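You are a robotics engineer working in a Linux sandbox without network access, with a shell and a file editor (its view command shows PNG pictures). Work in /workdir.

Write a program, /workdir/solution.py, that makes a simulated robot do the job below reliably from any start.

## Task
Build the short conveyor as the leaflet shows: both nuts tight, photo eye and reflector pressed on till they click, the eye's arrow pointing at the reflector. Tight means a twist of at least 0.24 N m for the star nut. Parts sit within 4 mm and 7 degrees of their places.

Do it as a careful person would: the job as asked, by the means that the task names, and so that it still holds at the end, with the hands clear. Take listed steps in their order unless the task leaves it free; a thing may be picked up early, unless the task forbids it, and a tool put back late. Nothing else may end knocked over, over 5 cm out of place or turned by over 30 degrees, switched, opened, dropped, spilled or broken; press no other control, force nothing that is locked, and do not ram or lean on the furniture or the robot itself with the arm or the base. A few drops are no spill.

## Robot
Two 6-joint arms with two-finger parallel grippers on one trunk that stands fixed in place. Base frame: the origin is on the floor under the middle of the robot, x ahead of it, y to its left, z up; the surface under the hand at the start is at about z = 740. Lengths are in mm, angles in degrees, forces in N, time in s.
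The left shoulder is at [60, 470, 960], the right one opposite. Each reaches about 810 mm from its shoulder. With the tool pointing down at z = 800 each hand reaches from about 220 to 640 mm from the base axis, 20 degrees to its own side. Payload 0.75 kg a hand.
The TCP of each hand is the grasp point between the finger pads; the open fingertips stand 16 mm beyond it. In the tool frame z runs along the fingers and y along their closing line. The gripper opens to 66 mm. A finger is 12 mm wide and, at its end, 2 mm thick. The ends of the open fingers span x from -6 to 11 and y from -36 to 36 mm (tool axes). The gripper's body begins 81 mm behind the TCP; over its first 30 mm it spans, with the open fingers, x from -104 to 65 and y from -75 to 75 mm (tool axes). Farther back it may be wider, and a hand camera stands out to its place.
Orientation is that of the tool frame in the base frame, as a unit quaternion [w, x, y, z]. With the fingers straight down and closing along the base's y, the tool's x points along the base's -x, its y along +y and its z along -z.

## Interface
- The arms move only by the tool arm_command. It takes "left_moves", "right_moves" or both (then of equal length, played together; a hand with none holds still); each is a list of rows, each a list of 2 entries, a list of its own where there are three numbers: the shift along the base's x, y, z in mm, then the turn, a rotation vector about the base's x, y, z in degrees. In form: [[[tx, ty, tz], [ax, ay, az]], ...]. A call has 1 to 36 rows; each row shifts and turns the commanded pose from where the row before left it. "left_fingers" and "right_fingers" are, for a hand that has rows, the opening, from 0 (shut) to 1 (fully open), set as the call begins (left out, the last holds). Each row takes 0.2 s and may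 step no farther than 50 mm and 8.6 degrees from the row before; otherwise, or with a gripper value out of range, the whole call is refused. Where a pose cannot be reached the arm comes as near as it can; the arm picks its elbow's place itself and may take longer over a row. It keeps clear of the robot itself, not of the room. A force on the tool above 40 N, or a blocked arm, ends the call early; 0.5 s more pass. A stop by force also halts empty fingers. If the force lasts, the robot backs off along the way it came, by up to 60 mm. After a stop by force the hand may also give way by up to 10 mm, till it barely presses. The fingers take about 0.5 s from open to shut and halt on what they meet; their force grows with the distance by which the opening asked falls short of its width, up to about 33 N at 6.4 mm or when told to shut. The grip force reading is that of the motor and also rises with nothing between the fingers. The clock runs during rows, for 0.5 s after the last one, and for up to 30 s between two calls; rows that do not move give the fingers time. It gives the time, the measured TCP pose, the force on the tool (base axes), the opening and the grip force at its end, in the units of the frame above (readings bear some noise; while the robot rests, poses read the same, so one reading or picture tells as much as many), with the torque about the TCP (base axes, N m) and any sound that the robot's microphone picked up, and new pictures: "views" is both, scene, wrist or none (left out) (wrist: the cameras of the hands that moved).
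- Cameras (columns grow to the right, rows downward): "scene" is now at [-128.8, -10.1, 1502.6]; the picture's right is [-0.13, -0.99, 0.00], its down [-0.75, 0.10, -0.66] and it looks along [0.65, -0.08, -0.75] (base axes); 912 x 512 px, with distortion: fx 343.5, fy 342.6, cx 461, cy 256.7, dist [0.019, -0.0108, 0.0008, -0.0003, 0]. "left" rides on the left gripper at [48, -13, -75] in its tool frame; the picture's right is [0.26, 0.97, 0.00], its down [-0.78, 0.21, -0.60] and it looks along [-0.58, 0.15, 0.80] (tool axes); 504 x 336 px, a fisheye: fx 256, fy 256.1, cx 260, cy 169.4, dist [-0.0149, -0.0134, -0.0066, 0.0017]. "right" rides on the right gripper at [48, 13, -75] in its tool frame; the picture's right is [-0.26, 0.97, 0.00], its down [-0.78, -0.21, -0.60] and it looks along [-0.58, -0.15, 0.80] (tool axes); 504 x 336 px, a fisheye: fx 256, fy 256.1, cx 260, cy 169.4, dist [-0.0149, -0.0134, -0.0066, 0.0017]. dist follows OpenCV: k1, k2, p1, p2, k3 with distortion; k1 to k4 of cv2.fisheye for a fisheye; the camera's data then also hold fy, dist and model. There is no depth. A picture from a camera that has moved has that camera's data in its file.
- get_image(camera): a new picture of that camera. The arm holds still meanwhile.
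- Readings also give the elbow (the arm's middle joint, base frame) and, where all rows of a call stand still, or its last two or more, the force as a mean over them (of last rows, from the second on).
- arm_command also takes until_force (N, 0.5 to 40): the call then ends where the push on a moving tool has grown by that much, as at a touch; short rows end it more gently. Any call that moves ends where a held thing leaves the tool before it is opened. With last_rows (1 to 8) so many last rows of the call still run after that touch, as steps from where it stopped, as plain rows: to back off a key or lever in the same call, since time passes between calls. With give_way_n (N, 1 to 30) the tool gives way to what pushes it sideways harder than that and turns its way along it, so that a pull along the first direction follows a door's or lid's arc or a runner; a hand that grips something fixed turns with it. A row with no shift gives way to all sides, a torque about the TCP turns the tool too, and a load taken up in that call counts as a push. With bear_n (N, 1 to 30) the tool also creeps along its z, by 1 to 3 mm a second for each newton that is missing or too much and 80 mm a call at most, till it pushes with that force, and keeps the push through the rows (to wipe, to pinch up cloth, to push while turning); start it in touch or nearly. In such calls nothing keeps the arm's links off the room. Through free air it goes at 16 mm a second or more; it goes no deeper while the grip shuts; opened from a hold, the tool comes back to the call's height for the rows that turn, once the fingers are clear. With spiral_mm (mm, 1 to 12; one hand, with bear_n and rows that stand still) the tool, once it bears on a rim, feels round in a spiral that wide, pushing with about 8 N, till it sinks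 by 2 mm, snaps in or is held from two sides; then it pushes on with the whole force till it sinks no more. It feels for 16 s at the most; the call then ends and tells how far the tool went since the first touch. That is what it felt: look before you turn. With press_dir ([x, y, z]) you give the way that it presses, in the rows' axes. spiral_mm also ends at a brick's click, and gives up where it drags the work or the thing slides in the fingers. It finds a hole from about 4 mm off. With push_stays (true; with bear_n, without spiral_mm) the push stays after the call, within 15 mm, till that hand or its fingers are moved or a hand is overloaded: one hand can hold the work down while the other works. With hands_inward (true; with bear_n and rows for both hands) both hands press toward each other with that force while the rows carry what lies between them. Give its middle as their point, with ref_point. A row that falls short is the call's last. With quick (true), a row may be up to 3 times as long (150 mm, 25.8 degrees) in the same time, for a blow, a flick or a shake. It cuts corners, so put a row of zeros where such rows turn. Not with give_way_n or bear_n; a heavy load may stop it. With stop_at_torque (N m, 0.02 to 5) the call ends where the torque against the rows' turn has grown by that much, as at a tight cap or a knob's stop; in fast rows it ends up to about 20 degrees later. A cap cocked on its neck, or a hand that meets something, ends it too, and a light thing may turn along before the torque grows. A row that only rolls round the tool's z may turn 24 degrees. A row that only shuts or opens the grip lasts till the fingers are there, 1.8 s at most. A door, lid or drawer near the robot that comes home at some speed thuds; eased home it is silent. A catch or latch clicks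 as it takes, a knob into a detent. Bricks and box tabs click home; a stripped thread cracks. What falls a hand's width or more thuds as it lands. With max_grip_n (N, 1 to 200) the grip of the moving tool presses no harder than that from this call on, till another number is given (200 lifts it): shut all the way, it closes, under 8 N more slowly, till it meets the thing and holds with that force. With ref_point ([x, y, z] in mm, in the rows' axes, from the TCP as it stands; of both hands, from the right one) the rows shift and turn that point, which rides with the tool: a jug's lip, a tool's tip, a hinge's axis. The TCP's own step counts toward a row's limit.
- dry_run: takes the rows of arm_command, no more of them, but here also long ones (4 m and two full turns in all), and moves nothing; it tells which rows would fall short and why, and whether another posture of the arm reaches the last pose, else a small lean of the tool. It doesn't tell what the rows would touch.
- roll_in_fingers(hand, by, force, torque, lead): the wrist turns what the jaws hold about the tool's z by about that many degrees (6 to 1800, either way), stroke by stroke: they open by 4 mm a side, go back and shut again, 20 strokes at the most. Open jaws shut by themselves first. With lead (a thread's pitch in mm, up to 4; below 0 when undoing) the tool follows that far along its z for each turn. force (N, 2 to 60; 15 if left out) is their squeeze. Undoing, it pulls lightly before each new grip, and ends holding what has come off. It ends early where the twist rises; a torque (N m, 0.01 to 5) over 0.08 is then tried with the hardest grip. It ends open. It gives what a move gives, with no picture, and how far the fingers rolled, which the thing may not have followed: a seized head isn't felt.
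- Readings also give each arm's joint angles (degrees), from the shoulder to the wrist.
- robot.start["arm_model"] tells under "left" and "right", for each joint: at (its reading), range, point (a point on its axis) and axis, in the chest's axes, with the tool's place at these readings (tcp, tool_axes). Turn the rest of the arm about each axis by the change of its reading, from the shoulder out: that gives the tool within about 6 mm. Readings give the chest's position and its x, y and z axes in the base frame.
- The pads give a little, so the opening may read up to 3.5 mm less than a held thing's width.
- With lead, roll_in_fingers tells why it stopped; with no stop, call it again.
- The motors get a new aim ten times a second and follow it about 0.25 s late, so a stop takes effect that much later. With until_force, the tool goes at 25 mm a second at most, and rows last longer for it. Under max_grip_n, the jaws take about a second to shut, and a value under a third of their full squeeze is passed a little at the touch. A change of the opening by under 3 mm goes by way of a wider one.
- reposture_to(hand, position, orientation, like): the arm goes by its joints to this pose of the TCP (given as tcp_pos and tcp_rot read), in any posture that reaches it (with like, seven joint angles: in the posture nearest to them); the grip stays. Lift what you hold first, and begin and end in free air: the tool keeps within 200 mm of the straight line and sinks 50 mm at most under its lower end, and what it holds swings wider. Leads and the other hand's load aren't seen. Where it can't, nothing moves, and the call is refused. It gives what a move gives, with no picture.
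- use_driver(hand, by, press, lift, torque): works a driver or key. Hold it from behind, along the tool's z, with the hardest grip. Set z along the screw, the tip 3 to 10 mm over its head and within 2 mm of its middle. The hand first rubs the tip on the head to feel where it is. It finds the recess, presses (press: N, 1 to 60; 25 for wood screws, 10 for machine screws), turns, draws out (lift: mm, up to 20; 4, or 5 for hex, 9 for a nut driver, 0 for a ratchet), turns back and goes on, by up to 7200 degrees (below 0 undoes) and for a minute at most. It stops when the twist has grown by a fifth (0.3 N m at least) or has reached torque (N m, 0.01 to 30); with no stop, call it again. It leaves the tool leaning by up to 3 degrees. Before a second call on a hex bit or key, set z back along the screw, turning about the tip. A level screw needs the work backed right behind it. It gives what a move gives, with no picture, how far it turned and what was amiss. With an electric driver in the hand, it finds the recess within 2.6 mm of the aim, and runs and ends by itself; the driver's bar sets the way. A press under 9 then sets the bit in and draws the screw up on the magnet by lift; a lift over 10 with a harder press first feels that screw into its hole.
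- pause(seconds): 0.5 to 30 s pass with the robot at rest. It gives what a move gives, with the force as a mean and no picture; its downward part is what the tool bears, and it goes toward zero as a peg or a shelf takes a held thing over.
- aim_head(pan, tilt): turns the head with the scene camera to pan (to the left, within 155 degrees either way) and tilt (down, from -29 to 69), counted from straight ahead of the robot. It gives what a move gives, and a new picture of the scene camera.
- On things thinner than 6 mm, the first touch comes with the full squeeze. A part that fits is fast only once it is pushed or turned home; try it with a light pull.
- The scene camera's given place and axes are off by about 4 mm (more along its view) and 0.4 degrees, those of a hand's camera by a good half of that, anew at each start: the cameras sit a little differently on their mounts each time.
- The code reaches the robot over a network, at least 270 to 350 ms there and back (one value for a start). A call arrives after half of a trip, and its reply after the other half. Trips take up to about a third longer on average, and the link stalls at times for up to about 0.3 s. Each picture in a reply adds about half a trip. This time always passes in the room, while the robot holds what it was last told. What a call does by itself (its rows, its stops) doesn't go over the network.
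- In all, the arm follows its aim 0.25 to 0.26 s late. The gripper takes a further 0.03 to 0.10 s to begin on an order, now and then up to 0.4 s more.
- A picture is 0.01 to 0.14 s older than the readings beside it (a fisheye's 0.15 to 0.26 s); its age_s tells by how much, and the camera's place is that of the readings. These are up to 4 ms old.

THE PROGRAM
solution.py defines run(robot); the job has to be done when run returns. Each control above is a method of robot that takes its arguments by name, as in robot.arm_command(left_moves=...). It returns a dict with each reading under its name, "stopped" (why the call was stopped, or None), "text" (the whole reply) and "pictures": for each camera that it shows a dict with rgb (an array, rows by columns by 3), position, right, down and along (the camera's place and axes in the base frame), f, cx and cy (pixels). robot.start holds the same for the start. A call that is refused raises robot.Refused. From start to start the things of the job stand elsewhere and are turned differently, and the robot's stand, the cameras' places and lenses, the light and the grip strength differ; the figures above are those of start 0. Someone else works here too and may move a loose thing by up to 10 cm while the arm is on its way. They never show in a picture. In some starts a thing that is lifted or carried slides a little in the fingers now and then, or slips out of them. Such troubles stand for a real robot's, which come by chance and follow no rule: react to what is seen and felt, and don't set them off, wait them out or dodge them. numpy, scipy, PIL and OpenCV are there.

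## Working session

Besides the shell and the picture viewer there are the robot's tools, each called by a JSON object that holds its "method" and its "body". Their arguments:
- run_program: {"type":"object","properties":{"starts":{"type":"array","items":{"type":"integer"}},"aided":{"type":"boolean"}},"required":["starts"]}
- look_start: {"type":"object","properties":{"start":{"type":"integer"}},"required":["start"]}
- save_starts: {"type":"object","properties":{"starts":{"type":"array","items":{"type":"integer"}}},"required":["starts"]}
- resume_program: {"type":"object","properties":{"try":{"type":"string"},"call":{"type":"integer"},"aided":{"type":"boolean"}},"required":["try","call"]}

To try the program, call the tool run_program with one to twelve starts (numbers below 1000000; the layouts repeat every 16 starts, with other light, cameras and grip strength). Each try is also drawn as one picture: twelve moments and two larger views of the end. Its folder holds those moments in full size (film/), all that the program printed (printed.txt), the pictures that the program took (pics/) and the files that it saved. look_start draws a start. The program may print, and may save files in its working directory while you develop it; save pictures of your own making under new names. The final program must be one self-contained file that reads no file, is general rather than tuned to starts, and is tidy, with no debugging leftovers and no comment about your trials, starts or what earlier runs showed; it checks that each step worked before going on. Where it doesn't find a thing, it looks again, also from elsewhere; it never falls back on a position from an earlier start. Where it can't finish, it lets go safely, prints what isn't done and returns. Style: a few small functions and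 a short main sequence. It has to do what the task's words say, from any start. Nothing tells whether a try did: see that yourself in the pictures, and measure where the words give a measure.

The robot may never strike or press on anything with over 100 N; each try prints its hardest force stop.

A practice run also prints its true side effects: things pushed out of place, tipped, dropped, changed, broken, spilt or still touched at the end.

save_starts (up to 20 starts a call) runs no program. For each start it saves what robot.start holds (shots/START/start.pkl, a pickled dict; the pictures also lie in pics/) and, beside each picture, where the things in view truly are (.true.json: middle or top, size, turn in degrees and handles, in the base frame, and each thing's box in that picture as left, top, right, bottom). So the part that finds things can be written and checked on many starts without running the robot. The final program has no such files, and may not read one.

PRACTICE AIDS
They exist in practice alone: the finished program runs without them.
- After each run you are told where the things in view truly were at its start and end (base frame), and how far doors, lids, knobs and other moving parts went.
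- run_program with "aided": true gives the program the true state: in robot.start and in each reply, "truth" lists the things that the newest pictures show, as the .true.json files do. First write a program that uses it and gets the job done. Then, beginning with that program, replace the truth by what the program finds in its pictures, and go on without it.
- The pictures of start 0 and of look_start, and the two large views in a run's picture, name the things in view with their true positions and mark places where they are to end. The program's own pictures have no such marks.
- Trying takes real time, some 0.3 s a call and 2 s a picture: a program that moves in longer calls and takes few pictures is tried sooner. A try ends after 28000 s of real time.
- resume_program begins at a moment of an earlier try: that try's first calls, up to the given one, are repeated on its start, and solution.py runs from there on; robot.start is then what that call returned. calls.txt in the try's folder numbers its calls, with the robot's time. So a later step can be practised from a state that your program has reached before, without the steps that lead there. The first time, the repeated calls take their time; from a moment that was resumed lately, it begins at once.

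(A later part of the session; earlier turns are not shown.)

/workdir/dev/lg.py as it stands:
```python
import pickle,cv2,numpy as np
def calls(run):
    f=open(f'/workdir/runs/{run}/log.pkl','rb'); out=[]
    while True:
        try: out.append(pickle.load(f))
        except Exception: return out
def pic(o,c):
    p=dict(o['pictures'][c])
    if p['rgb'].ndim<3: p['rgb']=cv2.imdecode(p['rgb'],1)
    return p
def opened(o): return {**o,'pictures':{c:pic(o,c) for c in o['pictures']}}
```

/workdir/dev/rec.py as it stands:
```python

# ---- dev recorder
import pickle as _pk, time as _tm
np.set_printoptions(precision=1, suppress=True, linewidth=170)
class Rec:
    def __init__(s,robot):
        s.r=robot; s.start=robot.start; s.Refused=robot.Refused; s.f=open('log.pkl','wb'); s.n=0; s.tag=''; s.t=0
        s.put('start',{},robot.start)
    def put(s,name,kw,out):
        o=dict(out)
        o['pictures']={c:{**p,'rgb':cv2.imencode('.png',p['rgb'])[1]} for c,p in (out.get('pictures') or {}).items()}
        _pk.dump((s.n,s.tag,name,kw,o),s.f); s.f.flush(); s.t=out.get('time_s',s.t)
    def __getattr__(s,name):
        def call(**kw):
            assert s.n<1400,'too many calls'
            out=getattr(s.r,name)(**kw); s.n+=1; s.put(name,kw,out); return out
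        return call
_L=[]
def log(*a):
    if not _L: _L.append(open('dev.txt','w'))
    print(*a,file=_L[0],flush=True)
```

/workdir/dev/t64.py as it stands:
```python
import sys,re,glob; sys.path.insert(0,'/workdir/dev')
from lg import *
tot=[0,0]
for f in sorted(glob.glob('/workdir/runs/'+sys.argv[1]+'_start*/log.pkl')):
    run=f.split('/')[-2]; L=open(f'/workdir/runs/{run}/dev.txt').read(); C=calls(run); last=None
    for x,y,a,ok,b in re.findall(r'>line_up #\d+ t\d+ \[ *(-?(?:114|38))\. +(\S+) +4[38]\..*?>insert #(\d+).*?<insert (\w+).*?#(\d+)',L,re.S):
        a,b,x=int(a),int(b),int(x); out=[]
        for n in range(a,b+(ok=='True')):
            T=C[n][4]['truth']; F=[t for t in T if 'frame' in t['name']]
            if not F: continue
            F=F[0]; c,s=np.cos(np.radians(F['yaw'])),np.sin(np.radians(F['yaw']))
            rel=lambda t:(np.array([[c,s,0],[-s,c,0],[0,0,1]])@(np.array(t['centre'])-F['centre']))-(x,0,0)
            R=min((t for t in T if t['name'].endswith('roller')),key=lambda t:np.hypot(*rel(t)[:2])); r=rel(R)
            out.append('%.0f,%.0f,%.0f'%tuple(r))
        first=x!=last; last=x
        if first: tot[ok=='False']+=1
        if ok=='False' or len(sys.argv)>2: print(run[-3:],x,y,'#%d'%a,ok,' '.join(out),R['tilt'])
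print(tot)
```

{"method": "run_program", "body": {"starts": [140,141,142,127,129,130,103,107,143,149,150,152], "aided": true}}

```text
start 140: the program ran to its end; ended at 1898 s after 700 calls; force stops 0; side effects: none; picture: runs/021_start140/film.png
truly, at the start (base frame, mm): conveyor frame middle [550.0, 26.0, 782.0], turned -91.0 degrees; plain roller middle [331.0, 368.0, 769.0], turned 3.0 degrees; plain roller middle [491.0, 377.0, 769.0], turned 3.0 degrees; plain roller middle [570.0, 381.0, 769.0], turned 3.0 degrees; brake roller middle [411.0, 372.0, 769.0], turned 3.0 degrees; end stop middle [676.0, -338.0, 770.0], turned 57.0 degrees; guide bar middle [310.0, -59.0, 753.0], turned 86.0 degrees; guide bar middle [394.0, 26.0, 753.0], turned -90.0 degrees; star nut middle [406.0, -312.0, 750.0], turned -64.0 degrees; star nut middle [471.0, -404.0, 750.0], turned 21.0 degrees; photo eye middle [339.0, -270.0, 759.0], turned 92.0 degrees; reflector middle [314.0, -351.0, 762.0], turned 100.0 degrees; roller cradle middle [451.0, 375.0, 746.0], turned -87.0 degrees
truly, at the end (base frame, mm): conveyor frame middle [368.0, 30.0, 780.0], turned -170.0 degrees; plain roller middle [331.0, 22.0, 775.0], turned 0.0 degrees; plain roller middle [406.0, 36.0, 776.0], turned 0.0 degrees; plain roller middle [480.0, 52.0, 778.0], turned 10.0 degrees; brake roller middle [256.0, 10.0, 774.0], turned -169.0 degrees; end stop middle [214.0, 2.0, 790.0], turned -170.0 degrees; guide bar middle [382.0, -50.0, 801.0], turned 10.0 degrees; guide bar middle [353.0, 112.0, 801.0], turned 10.0 degrees; star nut middle [382.0, -50.0, 824.0], turned -74.0 degrees; star nut middle [353.0, 111.0, 824.0], turned 45.0 degrees; photo eye middle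 [339.0, -270.0, 759.0], turned 92.0 degrees; reflector middle [413.0, 171.0, 748.0], turned -150.0 degrees; roller cradle middle [448.0, 375.0, 746.0], turned -87.0 degrees
Trouble: stopped in row 12 (left hand): the held thing left the tool; the commanded pose is now the measured one
Trouble: stopped in row 9 (left hand): the held thing left the tool; the commanded pose is now the measured one
Trouble: TEST topple
Trouble: the reflector isn't where it was
Trouble: the reflector isn't where it was
Trouble: the reflector is out of reach
Trouble: the reflector is out of reach
Trouble: the reflector is out of reach
Trouble: the reflector is out of reach
Not done: the reflector
Not done: the photo eye
sim 1898 cpu 130

start 141: the program ran to its end; ended at 1825 s after 690 calls; force stops 1, the hardest at 40 N; side effects: none; picture: runs/021_start141/film.png
truly, at the start (base frame, mm): conveyor frame middle [524.0, 110.0, 782.0], turned -93.0 degrees; plain roller middle [444.0, 402.0, 769.0], turned 8.0 degrees; plain roller middle [602.0, 425.0, 769.0], turned 8.0 degrees; plain roller middle [681.0, 437.0, 769.0], turned 8.0 degrees; brake roller middle [523.0, 413.0, 769.0], turned 8.0 degrees; end stop middle [392.0, -347.0, 770.0], turned -166.0 degrees; guide bar middle [291.0, 147.0, 753.0], turned 93.0 degrees; guide bar middle [352.0, 132.0, 753.0], turned -85.0 degrees; star nut middle [625.0, -158.0, 750.0], turned -126.0 degrees; star nut middle [616.0, -286.0, 750.0], turned 131.0 degrees; photo eye middle [326.0, -97.0, 759.0], turned -76.0 degrees; reflector middle [320.0, -160.0, 762.0], turned -170.0 degrees; roller cradle middle [562.0, 419.0, 746.0], turned -82.0 degrees
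truly, at the end (base frame, mm): conveyor frame middle [368.0, 30.0, 780.0], turned -170.0 degrees; plain roller middle [331.0, 22.0, 775.0], turned 0.0 degrees; plain roller middle [480.0, 51.0, 778.0], turned 10.0 degrees; plain roller middle [406.0, 35.0, 776.0], turned -169.0 degrees; brake roller middle [256.0, 9.0, 774.0], turned -169.0 degrees; end stop middle [214.0, 2.0, 790.0], turned 10.0 degrees; guide bar middle [382.0, -51.0, 801.0], turned 10.0 degrees; guide bar middle [352.0, 111.0, 801.0], turned 10.0 degrees; star nut middle [352.0, 110.0, 824.0], turned -129.0 degrees; star nut middle [381.0, -51.0, 824.0], turned 110.0 degrees; photo eye middle [345.0, -479.0, 759.0], turned -179.0 degrees; reflector middle [325.0, 388.0, 748.0], turned -120.0 degrees
Trouble: TEST topple
Trouble: the reflector is out of reach
Trouble: the reflector is out of reach
Trouble: the reflector is out of reach
Trouble: the reflector is out of reach
Trouble: the reflector is out of reach
Trouble: the reflector is out of reach
Not done: the reflector
Not done: the photo eye
sim 1825 cpu 126

start 142: the program ran to its end; ended at 2090 s after 814 calls; force stops 0; side effects: none; picture: runs/021_start142/film.png
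truly, at the start (base frame, mm): conveyor frame middle [624.0, -51.0, 782.0], turned 88.0 degrees; plain roller middle [472.0, 258.0, 769.0], turned 11.0 degrees; plain roller middle [629.0, 289.0, 769.0], turned 11.0 degrees; plain roller middle [708.0, 305.0, 769.0], turned 11.0 degrees; brake roller middle [551.0, 274.0, 769.0], turned 11.0 degrees; end stop middle [790.0, -354.0, 770.0], turned 62.0 degrees; guide bar middle [412.0, -62.0, 753.0], turned -84.0 degrees; guide bar middle [467.0, -76.0, 753.0], turned -90.0 degrees; star nut middle [514.0, -311.0, 750.0], turned -115.0 degrees; star nut middle [572.0, -349.0, 750.0], turned 81.0 degrees; photo eye middle [451.0, -297.0, 759.0], turned -116.0 degrees; reflector middle [496.0, -492.0, 762.0], turned -144.0 degrees; roller cradle middle [590.0, 282.0, 746.0], turned -79.0 degrees
truly, at the end (base frame, mm): conveyor frame middle [411.0, 49.0, 779.0], turned 180.0 degrees; plain roller middle [526.0, 47.0, 777.0], turned 0.0 degrees; plain roller middle [449.0, 47.0, 776.0], turned 0.0 degrees; plain roller middle [373.0, 48.0, 774.0], turned 180.0 degrees; brake roller middle [297.0, 50.0, 773.0], turned 180.0 degrees; end stop middle [256.0, 50.0, 789.0], turned 0.0 degrees; guide bar middle [410.0, -33.0, 800.0], turned 180.0 degrees; guide bar middle [412.0, 130.0, 800.0], turned 0.0 degrees; star nut middle [410.0, -33.0, 823.0], turned -78.0 degrees; star nut middle [411.0, 131.0, 823.0], turned -141.0 degrees; photo eye middle [451.0, -297.0, 759.0], turned -116.0 degrees; reflector middle [409.0, 394.0, 748.0], turned -88.0 degrees
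Trouble: the plain roller doesn't go into its seat
Trouble: the plain roller sits askew in the fingers
Trouble: TEST topple
Trouble: the reflector is out of reach
Trouble: the reflector is out of reach
Trouble: the reflector is out of reach
Trouble: the reflector is out of reach
Trouble: the reflector is out of reach
Trouble: the reflector is out of reach
Not done: the reflector
Not done: the photo eye
sim 2090 cpu 145

start 127: the program ran to its end; ended at 1836 s after 716 calls; force stops 1, the hardest at 40 N; side effects: none; picture: runs/021_start127/film.png
truly, at the start (base frame, mm): conveyor frame middle [534.0, -6.0, 782.0], turned -89.0 degrees; plain roller middle [413.0, 359.0, 769.0], turned -13.0 degrees; plain roller middle [569.0, 322.0, 769.0], turned -13.0 degrees; plain roller middle [647.0, 304.0, 769.0], turned -13.0 degrees; brake roller middle [491.0, 341.0, 769.0], turned -13.0 degrees; end stop middle [477.0, -475.0, 770.0], turned 176.0 degrees; guide bar middle [309.0, 40.0, 753.0], turned -89.0 degrees; guide bar middle [370.0, -21.0, 753.0], turned -91.0 degrees; star nut middle [497.0, -230.0, 750.0], turned 112.0 degrees; star nut middle [421.0, -400.0, 750.0], turned 51.0 degrees; photo eye middle [479.0, -346.0, 759.0], turned -71.0 degrees; reflector middle [343.0, -380.0, 762.0], turned 177.0 degrees; roller cradle middle [530.0, 332.0, 746.0], turned -103.0 degrees
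truly, at the end (base frame, mm): conveyor frame middle [377.0, 40.0, 780.0], turned -180.0 degrees; plain roller middle [492.0, 40.0, 777.0], turned 0.0 degrees; plain roller middle [414.0, 40.0, 776.0], turned 0.0 degrees; plain roller middle [339.0, 42.0, 775.0], turned 0.0 degrees; brake roller middle [262.0, 39.0, 774.0], turned 180.0 degrees; end stop middle [221.0, 40.0, 790.0], turned 0.0 degrees; guide bar middle [376.0, 123.0, 801.0], turned 0.0 degrees; guide bar middle [376.0, -42.0, 801.0], turned 180.0 degrees; star nut middle [376.0, 122.0, 824.0], turned -162.0 degrees; star nut middle [376.0, -42.0, 824.0], turned 39.0 degrees; photo eye middle [262.0, -68.0, 821.0], turned -180.0 degrees; reflector middle [262.0, 148.0, 824.0], turned -179.0 degrees
sim 1836 cpu 120

start 129: the program ran to its end; ended at 1694 s after 642 calls; force stops 1, the hardest at 40 N; side effects: none; picture: runs/021_start129/film.png
truly, at the start (base frame, mm): conveyor frame middle [512.0, 47.0, 782.0], turned -88.0 degrees; plain roller middle [425.0, 383.0, 769.0], turned 4.0 degrees; plain roller middle [584.0, 396.0, 769.0], turned 4.0 degrees; plain roller middle [664.0, 402.0, 769.0], turned 4.0 degrees; brake roller middle [504.0, 390.0, 769.0], turned 4.0 degrees; end stop middle [653.0, -296.0, 770.0], turned 148.0 degrees; guide bar middle [302.0, 69.0, 753.0], turned -88.0 degrees; guide bar middle [351.0, 14.0, 753.0], turned -88.0 degrees; star nut middle [436.0, -217.0, 750.0], turned -5.0 degrees; star nut middle [525.0, -202.0, 750.0], turned -173.0 degrees; photo eye middle [304.0, -257.0, 759.0], turned -46.0 degrees; reflector middle [418.0, -281.0, 762.0], turned -67.0 degrees
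truly, at the end (base frame, mm): conveyor frame middle [373.0, 33.0, 780.0], turned -168.0 degrees; plain roller middle [484.0, 56.0, 778.0], turned 12.0 degrees; plain roller middle [410.0, 42.0, 776.0], turned 12.0 degrees; plain roller middle [337.0, 23.0, 775.0], turned -168.0 degrees; brake roller middle [262.0, 9.0, 774.0], turned -167.0 degrees; end stop middle [221.0, 0.0, 790.0], turned -168.0 degrees; guide bar middle [356.0, 113.0, 801.0], turned 12.0 degrees; guide bar middle [391.0, -47.0, 801.0], turned -168.0 degrees; star nut middle [390.0, -47.0, 824.0], turned -11.0 degrees; star nut middle [355.0, 113.0, 824.0], turned 170.0 degrees; photo eye middle [284.0, -97.0, 822.0], turned -168.0 degrees; reflector middle [238.0, 114.0, 824.0], turned -169.0 degrees
Trouble: stopped in row 2 (left hand): the force on the tool passed its limit at 40 N (the readings are from after the stop); the commanded pose is now the measured one
sim 1694 cpu 104

start 130: the program ran to its end; ended at 1690 s after 664 calls; force stops 0; side effects: none; picture: runs/021_start130/film.png
truly, at the start (base frame, mm): conveyor frame middle [543.0, -73.0, 782.0], turned -95.0 degrees; plain roller middle [399.0, 222.0, 769.0], turned 14.0 degrees; plain roller middle [554.0, 260.0, 769.0], turned 14.0 degrees; plain roller middle [632.0, 279.0, 769.0], turned 14.0 degrees; brake roller middle [477.0, 241.0, 769.0], turned 14.0 degrees; end stop middle [616.0, -459.0, 770.0], turned 89.0 degrees; guide bar middle [301.0, -76.0, 753.0], turned -87.0 degrees; guide bar middle [364.0, -75.0, 753.0], turned -88.0 degrees; star nut middle [482.0, -345.0, 750.0], turned -123.0 degrees; star nut middle [387.0, -388.0, 750.0], turned -104.0 degrees; photo eye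 middle [353.0, -309.0, 759.0], turned -64.0 degrees; reflector middle [430.0, -522.0, 762.0], turned -19.0 degrees; roller cradle middle [515.0, 250.0, 746.0], turned -76.0 degrees
truly, at the end (base frame, mm): conveyor frame middle [374.0, 11.0, 780.0], turned -171.0 degrees; plain roller middle [486.0, 28.0, 778.0], turned 9.0 degrees; plain roller middle [410.0, 18.0, 776.0], turned 8.0 degrees; plain roller middle [335.0, 5.0, 775.0], turned -171.0 degrees; brake roller middle [261.0, -8.0, 774.0], turned 0.0 degrees; end stop middle [220.0, -14.0, 790.0], turned -171.0 degrees; guide bar middle [361.0, 92.0, 801.0], turned 9.0 degrees; guide bar middle [386.0, -70.0, 801.0], turned -171.0 degrees; star nut middle [385.0, -70.0, 824.0], turned -131.0 degrees; star nut middle [360.0, 92.0, 824.0], turned -10.0 degrees; photo eye middle [277.0, -113.0, 821.0], turned -171.0 degrees; reflector middle [244.0, 100.0, 824.0], turned -171.0 degrees
sim 1690 cpu 94

start 103: the program ran to its end; ended at 1852 s after 692 calls; force stops 1, the hardest at 40 N; side effects: none; picture: runs/021_start103/film.png
truly, at the start (base frame, mm): conveyor frame middle [542.0, 4.0, 782.0], turned -87.0 degrees; plain roller middle [454.0, 292.0, 769.0], turned 8.0 degrees; plain roller middle [612.0, 315.0, 769.0], turned 8.0 degrees; plain roller middle [691.0, 326.0, 769.0], turned 8.0 degrees; brake roller middle [533.0, 303.0, 769.0], turned 8.0 degrees; end stop middle [551.0, -223.0, 770.0], turned -91.0 degrees; guide bar middle [306.0, -33.0, 753.0], turned -84.0 degrees; guide bar middle [388.0, -16.0, 753.0], turned -89.0 degrees; star nut middle [597.0, -318.0, 750.0], turned 123.0 degrees; star nut middle [532.0, -323.0, 750.0], turned 113.0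 degrees; photo eye middle [347.0, -310.0, 759.0], turned -107.0 degrees; reflector middle [359.0, -405.0, 762.0], turned -35.0 degrees; roller cradle middle [573.0, 309.0, 746.0], turned -82.0 degrees
truly, at the end (base frame, mm): conveyor frame middle [371.0, 32.0, 780.0], turned -170.0 degrees; plain roller middle [483.0, 52.0, 778.0], turned 10.0 degrees; plain roller middle [408.0, 39.0, 776.0], turned 0.0 degrees; plain roller middle [333.0, 26.0, 775.0], turned -170.0 degrees; brake roller middle [259.0, 13.0, 774.0], turned -169.0 degrees; end stop middle [218.0, 4.0, 790.0], turned 10.0 degrees; guide bar middle [386.0, -48.0, 801.0], turned -170.0 degrees; guide bar middle [356.0, 114.0, 801.0], turned 10.0 degrees; star nut middle [356.0, 113.0, 824.0], turned 106.0 degrees; star nut middle [385.0, -48.0, 824.0], turned 107.0 degrees; photo eye middle [278.0, -94.0, 821.0], turned -169.0 degrees; reflector middle [239.0, 118.0, 824.0], turned 11.0 degrees
sim 1852 cpu 111

start 107: the program ran to its end; ended at 1682 s after 657 calls; force stops 1, the hardest at 40 N; side effects: none; picture: runs/021_start107/film.png
truly, at the start (base frame, mm): conveyor frame middle [521.0, -28.0, 782.0], turned -87.0 degrees; plain roller middle [340.0, 313.0, 769.0], turned 7.0 degrees; plain roller middle [499.0, 332.0, 769.0], turned 7.0 degrees; plain roller middle [579.0, 342.0, 769.0], turned 7.0 degrees; brake roller middle [420.0, 322.0, 769.0], turned 7.0 degrees; end stop middle [696.0, -294.0, 770.0], turned 113.0 degrees; guide bar middle [294.0, 18.0, 753.0], turned -89.0 degrees; guide bar middle [348.0, -66.0, 753.0], turned -86.0 degrees; star nut middle [563.0, -288.0, 750.0], turned -19.0 degrees; star nut middle [538.0, -391.0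, 750.0], turned -34.0 degrees; photo eye middle [449.0, -308.0, 759.0], turned -6.0 degrees; reflector middle [375.0, -352.0, 762.0], turned 28.0 degrees; roller cradle middle [459.0, 327.0, 746.0], turned -83.0 degrees
truly, at the end (base frame, mm): conveyor frame middle [377.0, 31.0, 780.0], turned -170.0 degrees; plain roller middle [415.0, 36.0, 776.0], turned 0.0 degrees; plain roller middle [339.0, 23.0, 775.0], turned 0.0 degrees; plain roller middle [490.0, 50.0, 778.0], turned 9.0 degrees; brake roller middle [263.0, 13.0, 774.0], turned -170.0 degrees; end stop middle [223.0, 5.0, 790.0], turned -170.0 degrees; guide bar middle [363.0, 112.0, 801.0], turned 10.0 degrees; guide bar middle [391.0, -50.0, 801.0], turned -170.0 degrees; star nut middle [362.0, 112.0, 824.0], turned 45.0 degrees; star nut middle [390.0, -50.0, 824.0], turned -12.0 degrees; photo eye middle [282.0, -95.0, 821.0], turned -171.0 degrees; reflector middle [245.0, 118.0, 824.0], turned 11.0 degrees
sim 1682 cpu 110

start 143: the program ran to its end; ended at 1894 s after 715 calls; force stops 0; side effects: none; picture: runs/021_start143/film.png
truly, at the start (base frame, mm): conveyor frame middle [534.0, -6.0, 782.0], turned -89.0 degrees; plain roller middle [413.0, 359.0, 769.0], turned -13.0 degrees; plain roller middle [569.0, 322.0, 769.0], turned -13.0 degrees; plain roller middle [647.0, 304.0, 769.0], turned -13.0 degrees; brake roller middle [491.0, 341.0, 769.0], turned -13.0 degrees; end stop middle [477.0, -475.0, 770.0], turned 176.0 degrees; guide bar middle [309.0, 40.0, 753.0], turned -89.0 degrees; guide bar middle [370.0, -21.0, 753.0], turned -91.0 degrees; star nut middle [497.0, -230.0, 750.0], turned 112.0 degrees; star nut middle [421.0, -400.0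, 750.0], turned 51.0 degrees; photo eye middle [479.0, -346.0, 759.0], turned -71.0 degrees; reflector middle [343.0, -380.0, 762.0], turned 177.0 degrees; roller cradle middle [530.0, 331.0, 746.0], turned -103.0 degrees
truly, at the end (base frame, mm): conveyor frame middle [374.0, 27.0, 780.0], turned -172.0 degrees; plain roller middle [487.0, 42.0, 778.0], turned 8.0 degrees; plain roller middle [412.0, 33.0, 776.0], turned 7.0 degrees; plain roller middle [337.0, 21.0, 775.0], turned 7.0 degrees; brake roller middle [261.0, 11.0, 774.0], turned -172.0 degrees; end stop middle [219.0, 5.0, 790.0], turned 8.0 degrees; guide bar middle [363.0, 108.0, 801.0], turned 8.0 degrees; guide bar middle [386.0, -54.0, 801.0], turned -172.0 degrees; star nut middle [363.0, 108.0, 824.0], turned -131.0 degrees; star nut middle [385.0, -55.0, 824.0], turned 46.0 degrees; photo eye middle [275.0, -96.0, 821.0], turned -172.0 degrees; reflector middle [246.0, 118.0, 824.0], turned 8.0 degrees
Trouble: the fingers missed the guide bar
sim 1893 cpu 129

start 149: the program ran to its end; ended at 2017 s after 738 calls; force stops 0; side effects: none; picture: runs/021_start149/film.png
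truly, at the start (base frame, mm): conveyor frame middle [544.0, 3.0, 782.0], turned -99.0 degrees; plain roller middle [402.0, 440.0, 769.0], turned -26.0 degrees; plain roller middle [546.0, 369.0, 769.0], turned -26.0 degrees; plain roller middle [618.0, 333.0, 769.0], turned -26.0 degrees; brake roller middle [474.0, 404.0, 769.0], turned -26.0 degrees; end stop middle [512.0, -344.0, 770.0], turned -41.0 degrees; guide bar middle [305.0, 191.0, 753.0], turned 87.0 degrees; guide bar middle [364.0, 34.0, 753.0], turned 92.0 degrees; star nut middle [317.0, -200.0, 750.0], turned -91.0 degrees; star nut middle [368.0, -199.0, 750.0], turned 171.0 degrees; photo eye middle [350.0, -288.0, 759.0], turned 16.0 degrees; reflector middle [386.0, -437.0, 762.0], turned -155.0 degrees; roller cradle middle [510.0, 387.0, 746.0], turned -116.0 degrees
truly, at the end (base frame, mm): conveyor frame middle [370.0, 35.0, 780.0], turned -169.0 degrees; plain roller middle [481.0, 58.0, 778.0], turned 11.0 degrees; plain roller middle [407.0, 43.0, 776.0], turned 11.0 degrees; plain roller middle [332.0, 29.0, 775.0], turned 11.0 degrees; brake roller middle [258.0, 12.0, 774.0], turned -168.0 degrees; end stop middle [217.0, 5.0, 790.0], turned 11.0 degrees; guide bar middle [355.0, 116.0, 801.0], turned -169.0 degrees; guide bar middle [386.0, -45.0, 801.0], turned 11.0 degrees; star nut middle [354.0, 115.0, 824.0], turned -72.0 degrees; star nut middle [385.0, -46.0, 824.0], turned 171.0 degrees; photo eye middle [279.0, -93.0, 821.0], turned -169.0 degrees; reflector middle [237.0, 119.0, 824.0], turned -168.0 degrees
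sim 2016 cpu 108

start 150: the program ran to its end; ended at 1853 s after 728 calls; force stops 1, the hardest at 40 N; side effects: none; picture: runs/021_start150/film.png
truly, at the start (base frame, mm): conveyor frame middle [470.0, 30.0, 782.0], turned -90.0 degrees; plain roller middle [317.0, 381.0, 769.0], turned -8.0 degrees; plain roller middle [476.0, 357.0, 769.0], turned -8.0 degrees; plain roller middle [555.0, 346.0, 769.0], turned -8.0 degrees; brake roller middle [396.0, 369.0, 769.0], turned -8.0 degrees; end stop middle [642.0, -82.0, 770.0], turned -174.0 degrees; guide bar middle [273.0, -68.0, 753.0], turned 91.0 degrees; guide bar middle [317.0, 11.0, 753.0], turned -90.0 degrees; star nut middle [469.0, -221.0, 750.0], turned -160.0 degrees; star nut middle [512.0, -335.0, 750.0], turned -105.0 degrees; photo eye middle [350.0, -224.0, 759.0], turned 155.0 degrees; reflector middle [368.0, -348.0, 762.0], turned 6.0 degrees; roller cradle middle [436.0, 363.0, 746.0], turned -98.0 degrees
truly, at the end (base frame, mm): conveyor frame middle [372.0, 43.0, 782.0], turned 180.0 degrees; plain roller middle [486.0, 44.0, 778.0], turned 0.0 degrees; plain roller middle [410.0, 42.0, 778.0], turned 0.0 degrees; plain roller middle [334.0, 45.0, 778.0], turned 0.0 degrees; brake roller middle [258.0, 43.0, 778.0], turned 0.0 degrees; end stop middle [216.0, 43.0, 795.0], turned 180.0 degrees; guide bar middle [372.0, 126.0, 803.0], turned 180.0 degrees; guide bar middle [371.0, -38.0, 803.0], turned 180.0 degrees; star nut middle [373.0, 125.0, 826.0], turned -144.0 degrees; star nut middle [372.0, -39.0, 826.0], turned -83.0 degrees; photo eye middle [258.0, -64.0, 825.0], turned 179.0 degrees; reflector middle [259.0, 152.0, 828.0], turned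 179.0 degrees; roller cradle middle [433.0, 363.0, 746.0], turned -99.0 degrees
Trouble: stopped in row 9 (left hand): the held thing left the tool; the commanded pose is now the measured one
sim 1852 cpu 117

start 152: the program ran to its end; ended at 1162 s after 505 calls; force stops 0; side effects: none; picture: runs/021_start152/film.png
truly, at the start (base frame, mm): conveyor frame middle [547.0, 82.0, 782.0], turned -87.0 degrees; plain roller middle [351.0, 382.0, 769.0], turned 7.0 degrees; plain roller middle [510.0, 400.0, 769.0], turned 7.0 degrees; plain roller middle [590.0, 409.0, 769.0], turned 7.0 degrees; brake roller middle [431.0, 391.0, 769.0], turned 7.0 degrees; end stop middle [507.0, -248.0, 770.0], turned -178.0 degrees; guide bar middle [303.0, 48.0, 753.0], turned -88.0 degrees; guide bar middle [356.0, 63.0, 753.0], turned -94.0 degrees; star nut middle [560.0, -210.0, 750.0], turned 127.0 degrees; star nut middle [452.0, -298.0, 750.0], turned -86.0 degrees; photo eye middle [373.0, -176.0, 759.0], turned 150.0 degrees; reflector middle [420.0, -366.0, 762.0], turned -73.0 degrees; roller cradle middle [471.0, 395.0, 746.0], turned -83.0 degrees
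truly, at the end (base frame, mm): conveyor frame middle [389.0, 33.0, 782.0], turned -166.0 degrees; plain roller middle [352.0, 22.0, 778.0], turned 14.0 degrees; plain roller middle [500.0, 60.0, 778.0], turned 14.0 degrees; plain roller middle [426.0, 42.0, 778.0], turned -135.0 degrees; brake roller middle [279.0, 4.0, 778.0], turned -166.0 degrees; end stop middle [238.0, -3.0, 795.0], turned -166.0 degrees; guide bar middle [350.0, -223.0, 780.0], turned -59.0 degrees; guide bar middle [517.0, 602.0, 753.0], turned 0.0 degrees; star nut middle [342.0, 210.0, 750.0], turned 60.0 degrees; star nut middle [452.0, -298.0, 750.0], turned -86.0 degrees; photo eye middle [373.0, -176.0, 759.0], turned 150.0 degrees; reflector middle [291.0, 269.0, 762.0], turned -90.0 degrees; roller cradle middle [466.0, 395.0, 746.0], turned -83.0 degrees
Trouble: stopped in row 1 (right hand): the held thing left the tool; the commanded pose is now the measured one
Trouble: the guide bar isn't where it was
Trouble: the fingers missed the guide bar
Trouble: the fingers missed the guide bar
Trouble: the fingers missed the guide bar
Trouble: the fingers missed the guide bar
Trouble: the fingers missed the guide bar
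Trouble: the fingers missed the guide bar
Not done: the guide bar
Not done: the guide bar
Not done: the star nut
Not done: the star nut
Not done: the reflector
Not done: the photo eye
sim 1162 cpu 105
```

```bash
cd /workdir && cat mk.sh && wc -l src/*.py && python3 dev/t64.py 021 | tail -5; nproc
```

```text
#!/bin/bash
cd /workdir
if [ "$1" = final ]; then cat src/[a-z]_*.py > solution.py; else cat src/[a-z]_*.py dev/rec.py dev/tail.py $1 > solution.py; fi
python3 -c "
import ast;ast.parse(open('solution.py').read())"; python3 -m pyflakes solution.py 2>/dev/null | head; wc -l solution.py
   80 src/a_geom.py
  253 src/b_shapes.py
  244 src/c_view.py
  227 src/d_arm.py
   91 src/e_bench.py
  221 src/f_plan.py
   58 src/g_calib.py
  154 src/h_look.py
  149 src/i_move.py
  240 src/j_build.py
   24 src/z_main.py
 1741 total
142 -114 0. #369 False -1,4,35 -3,3,34 0,-1,29 -1,-1,23 -1,2,15 -2,2,14 -1,2,14 90
142 -114 0. #387 False 1,2,36 -1,1,33 1,-0,31 1,-1,22 0,2,15 -1,2,13 -1,2,13 90
143 -114 0. #243 False 1,2,34 1,-0,28 3,-3,28 -0,-1,23 0,2,16 -1,2,12 -1,2,11 88
150 -38 0. #301 False 0,1,35 1,-0,28 -1,-3,29 0,-2,20 -2,2,15 -4,2,13 -4,2,13 90
[43, 5]
2
```

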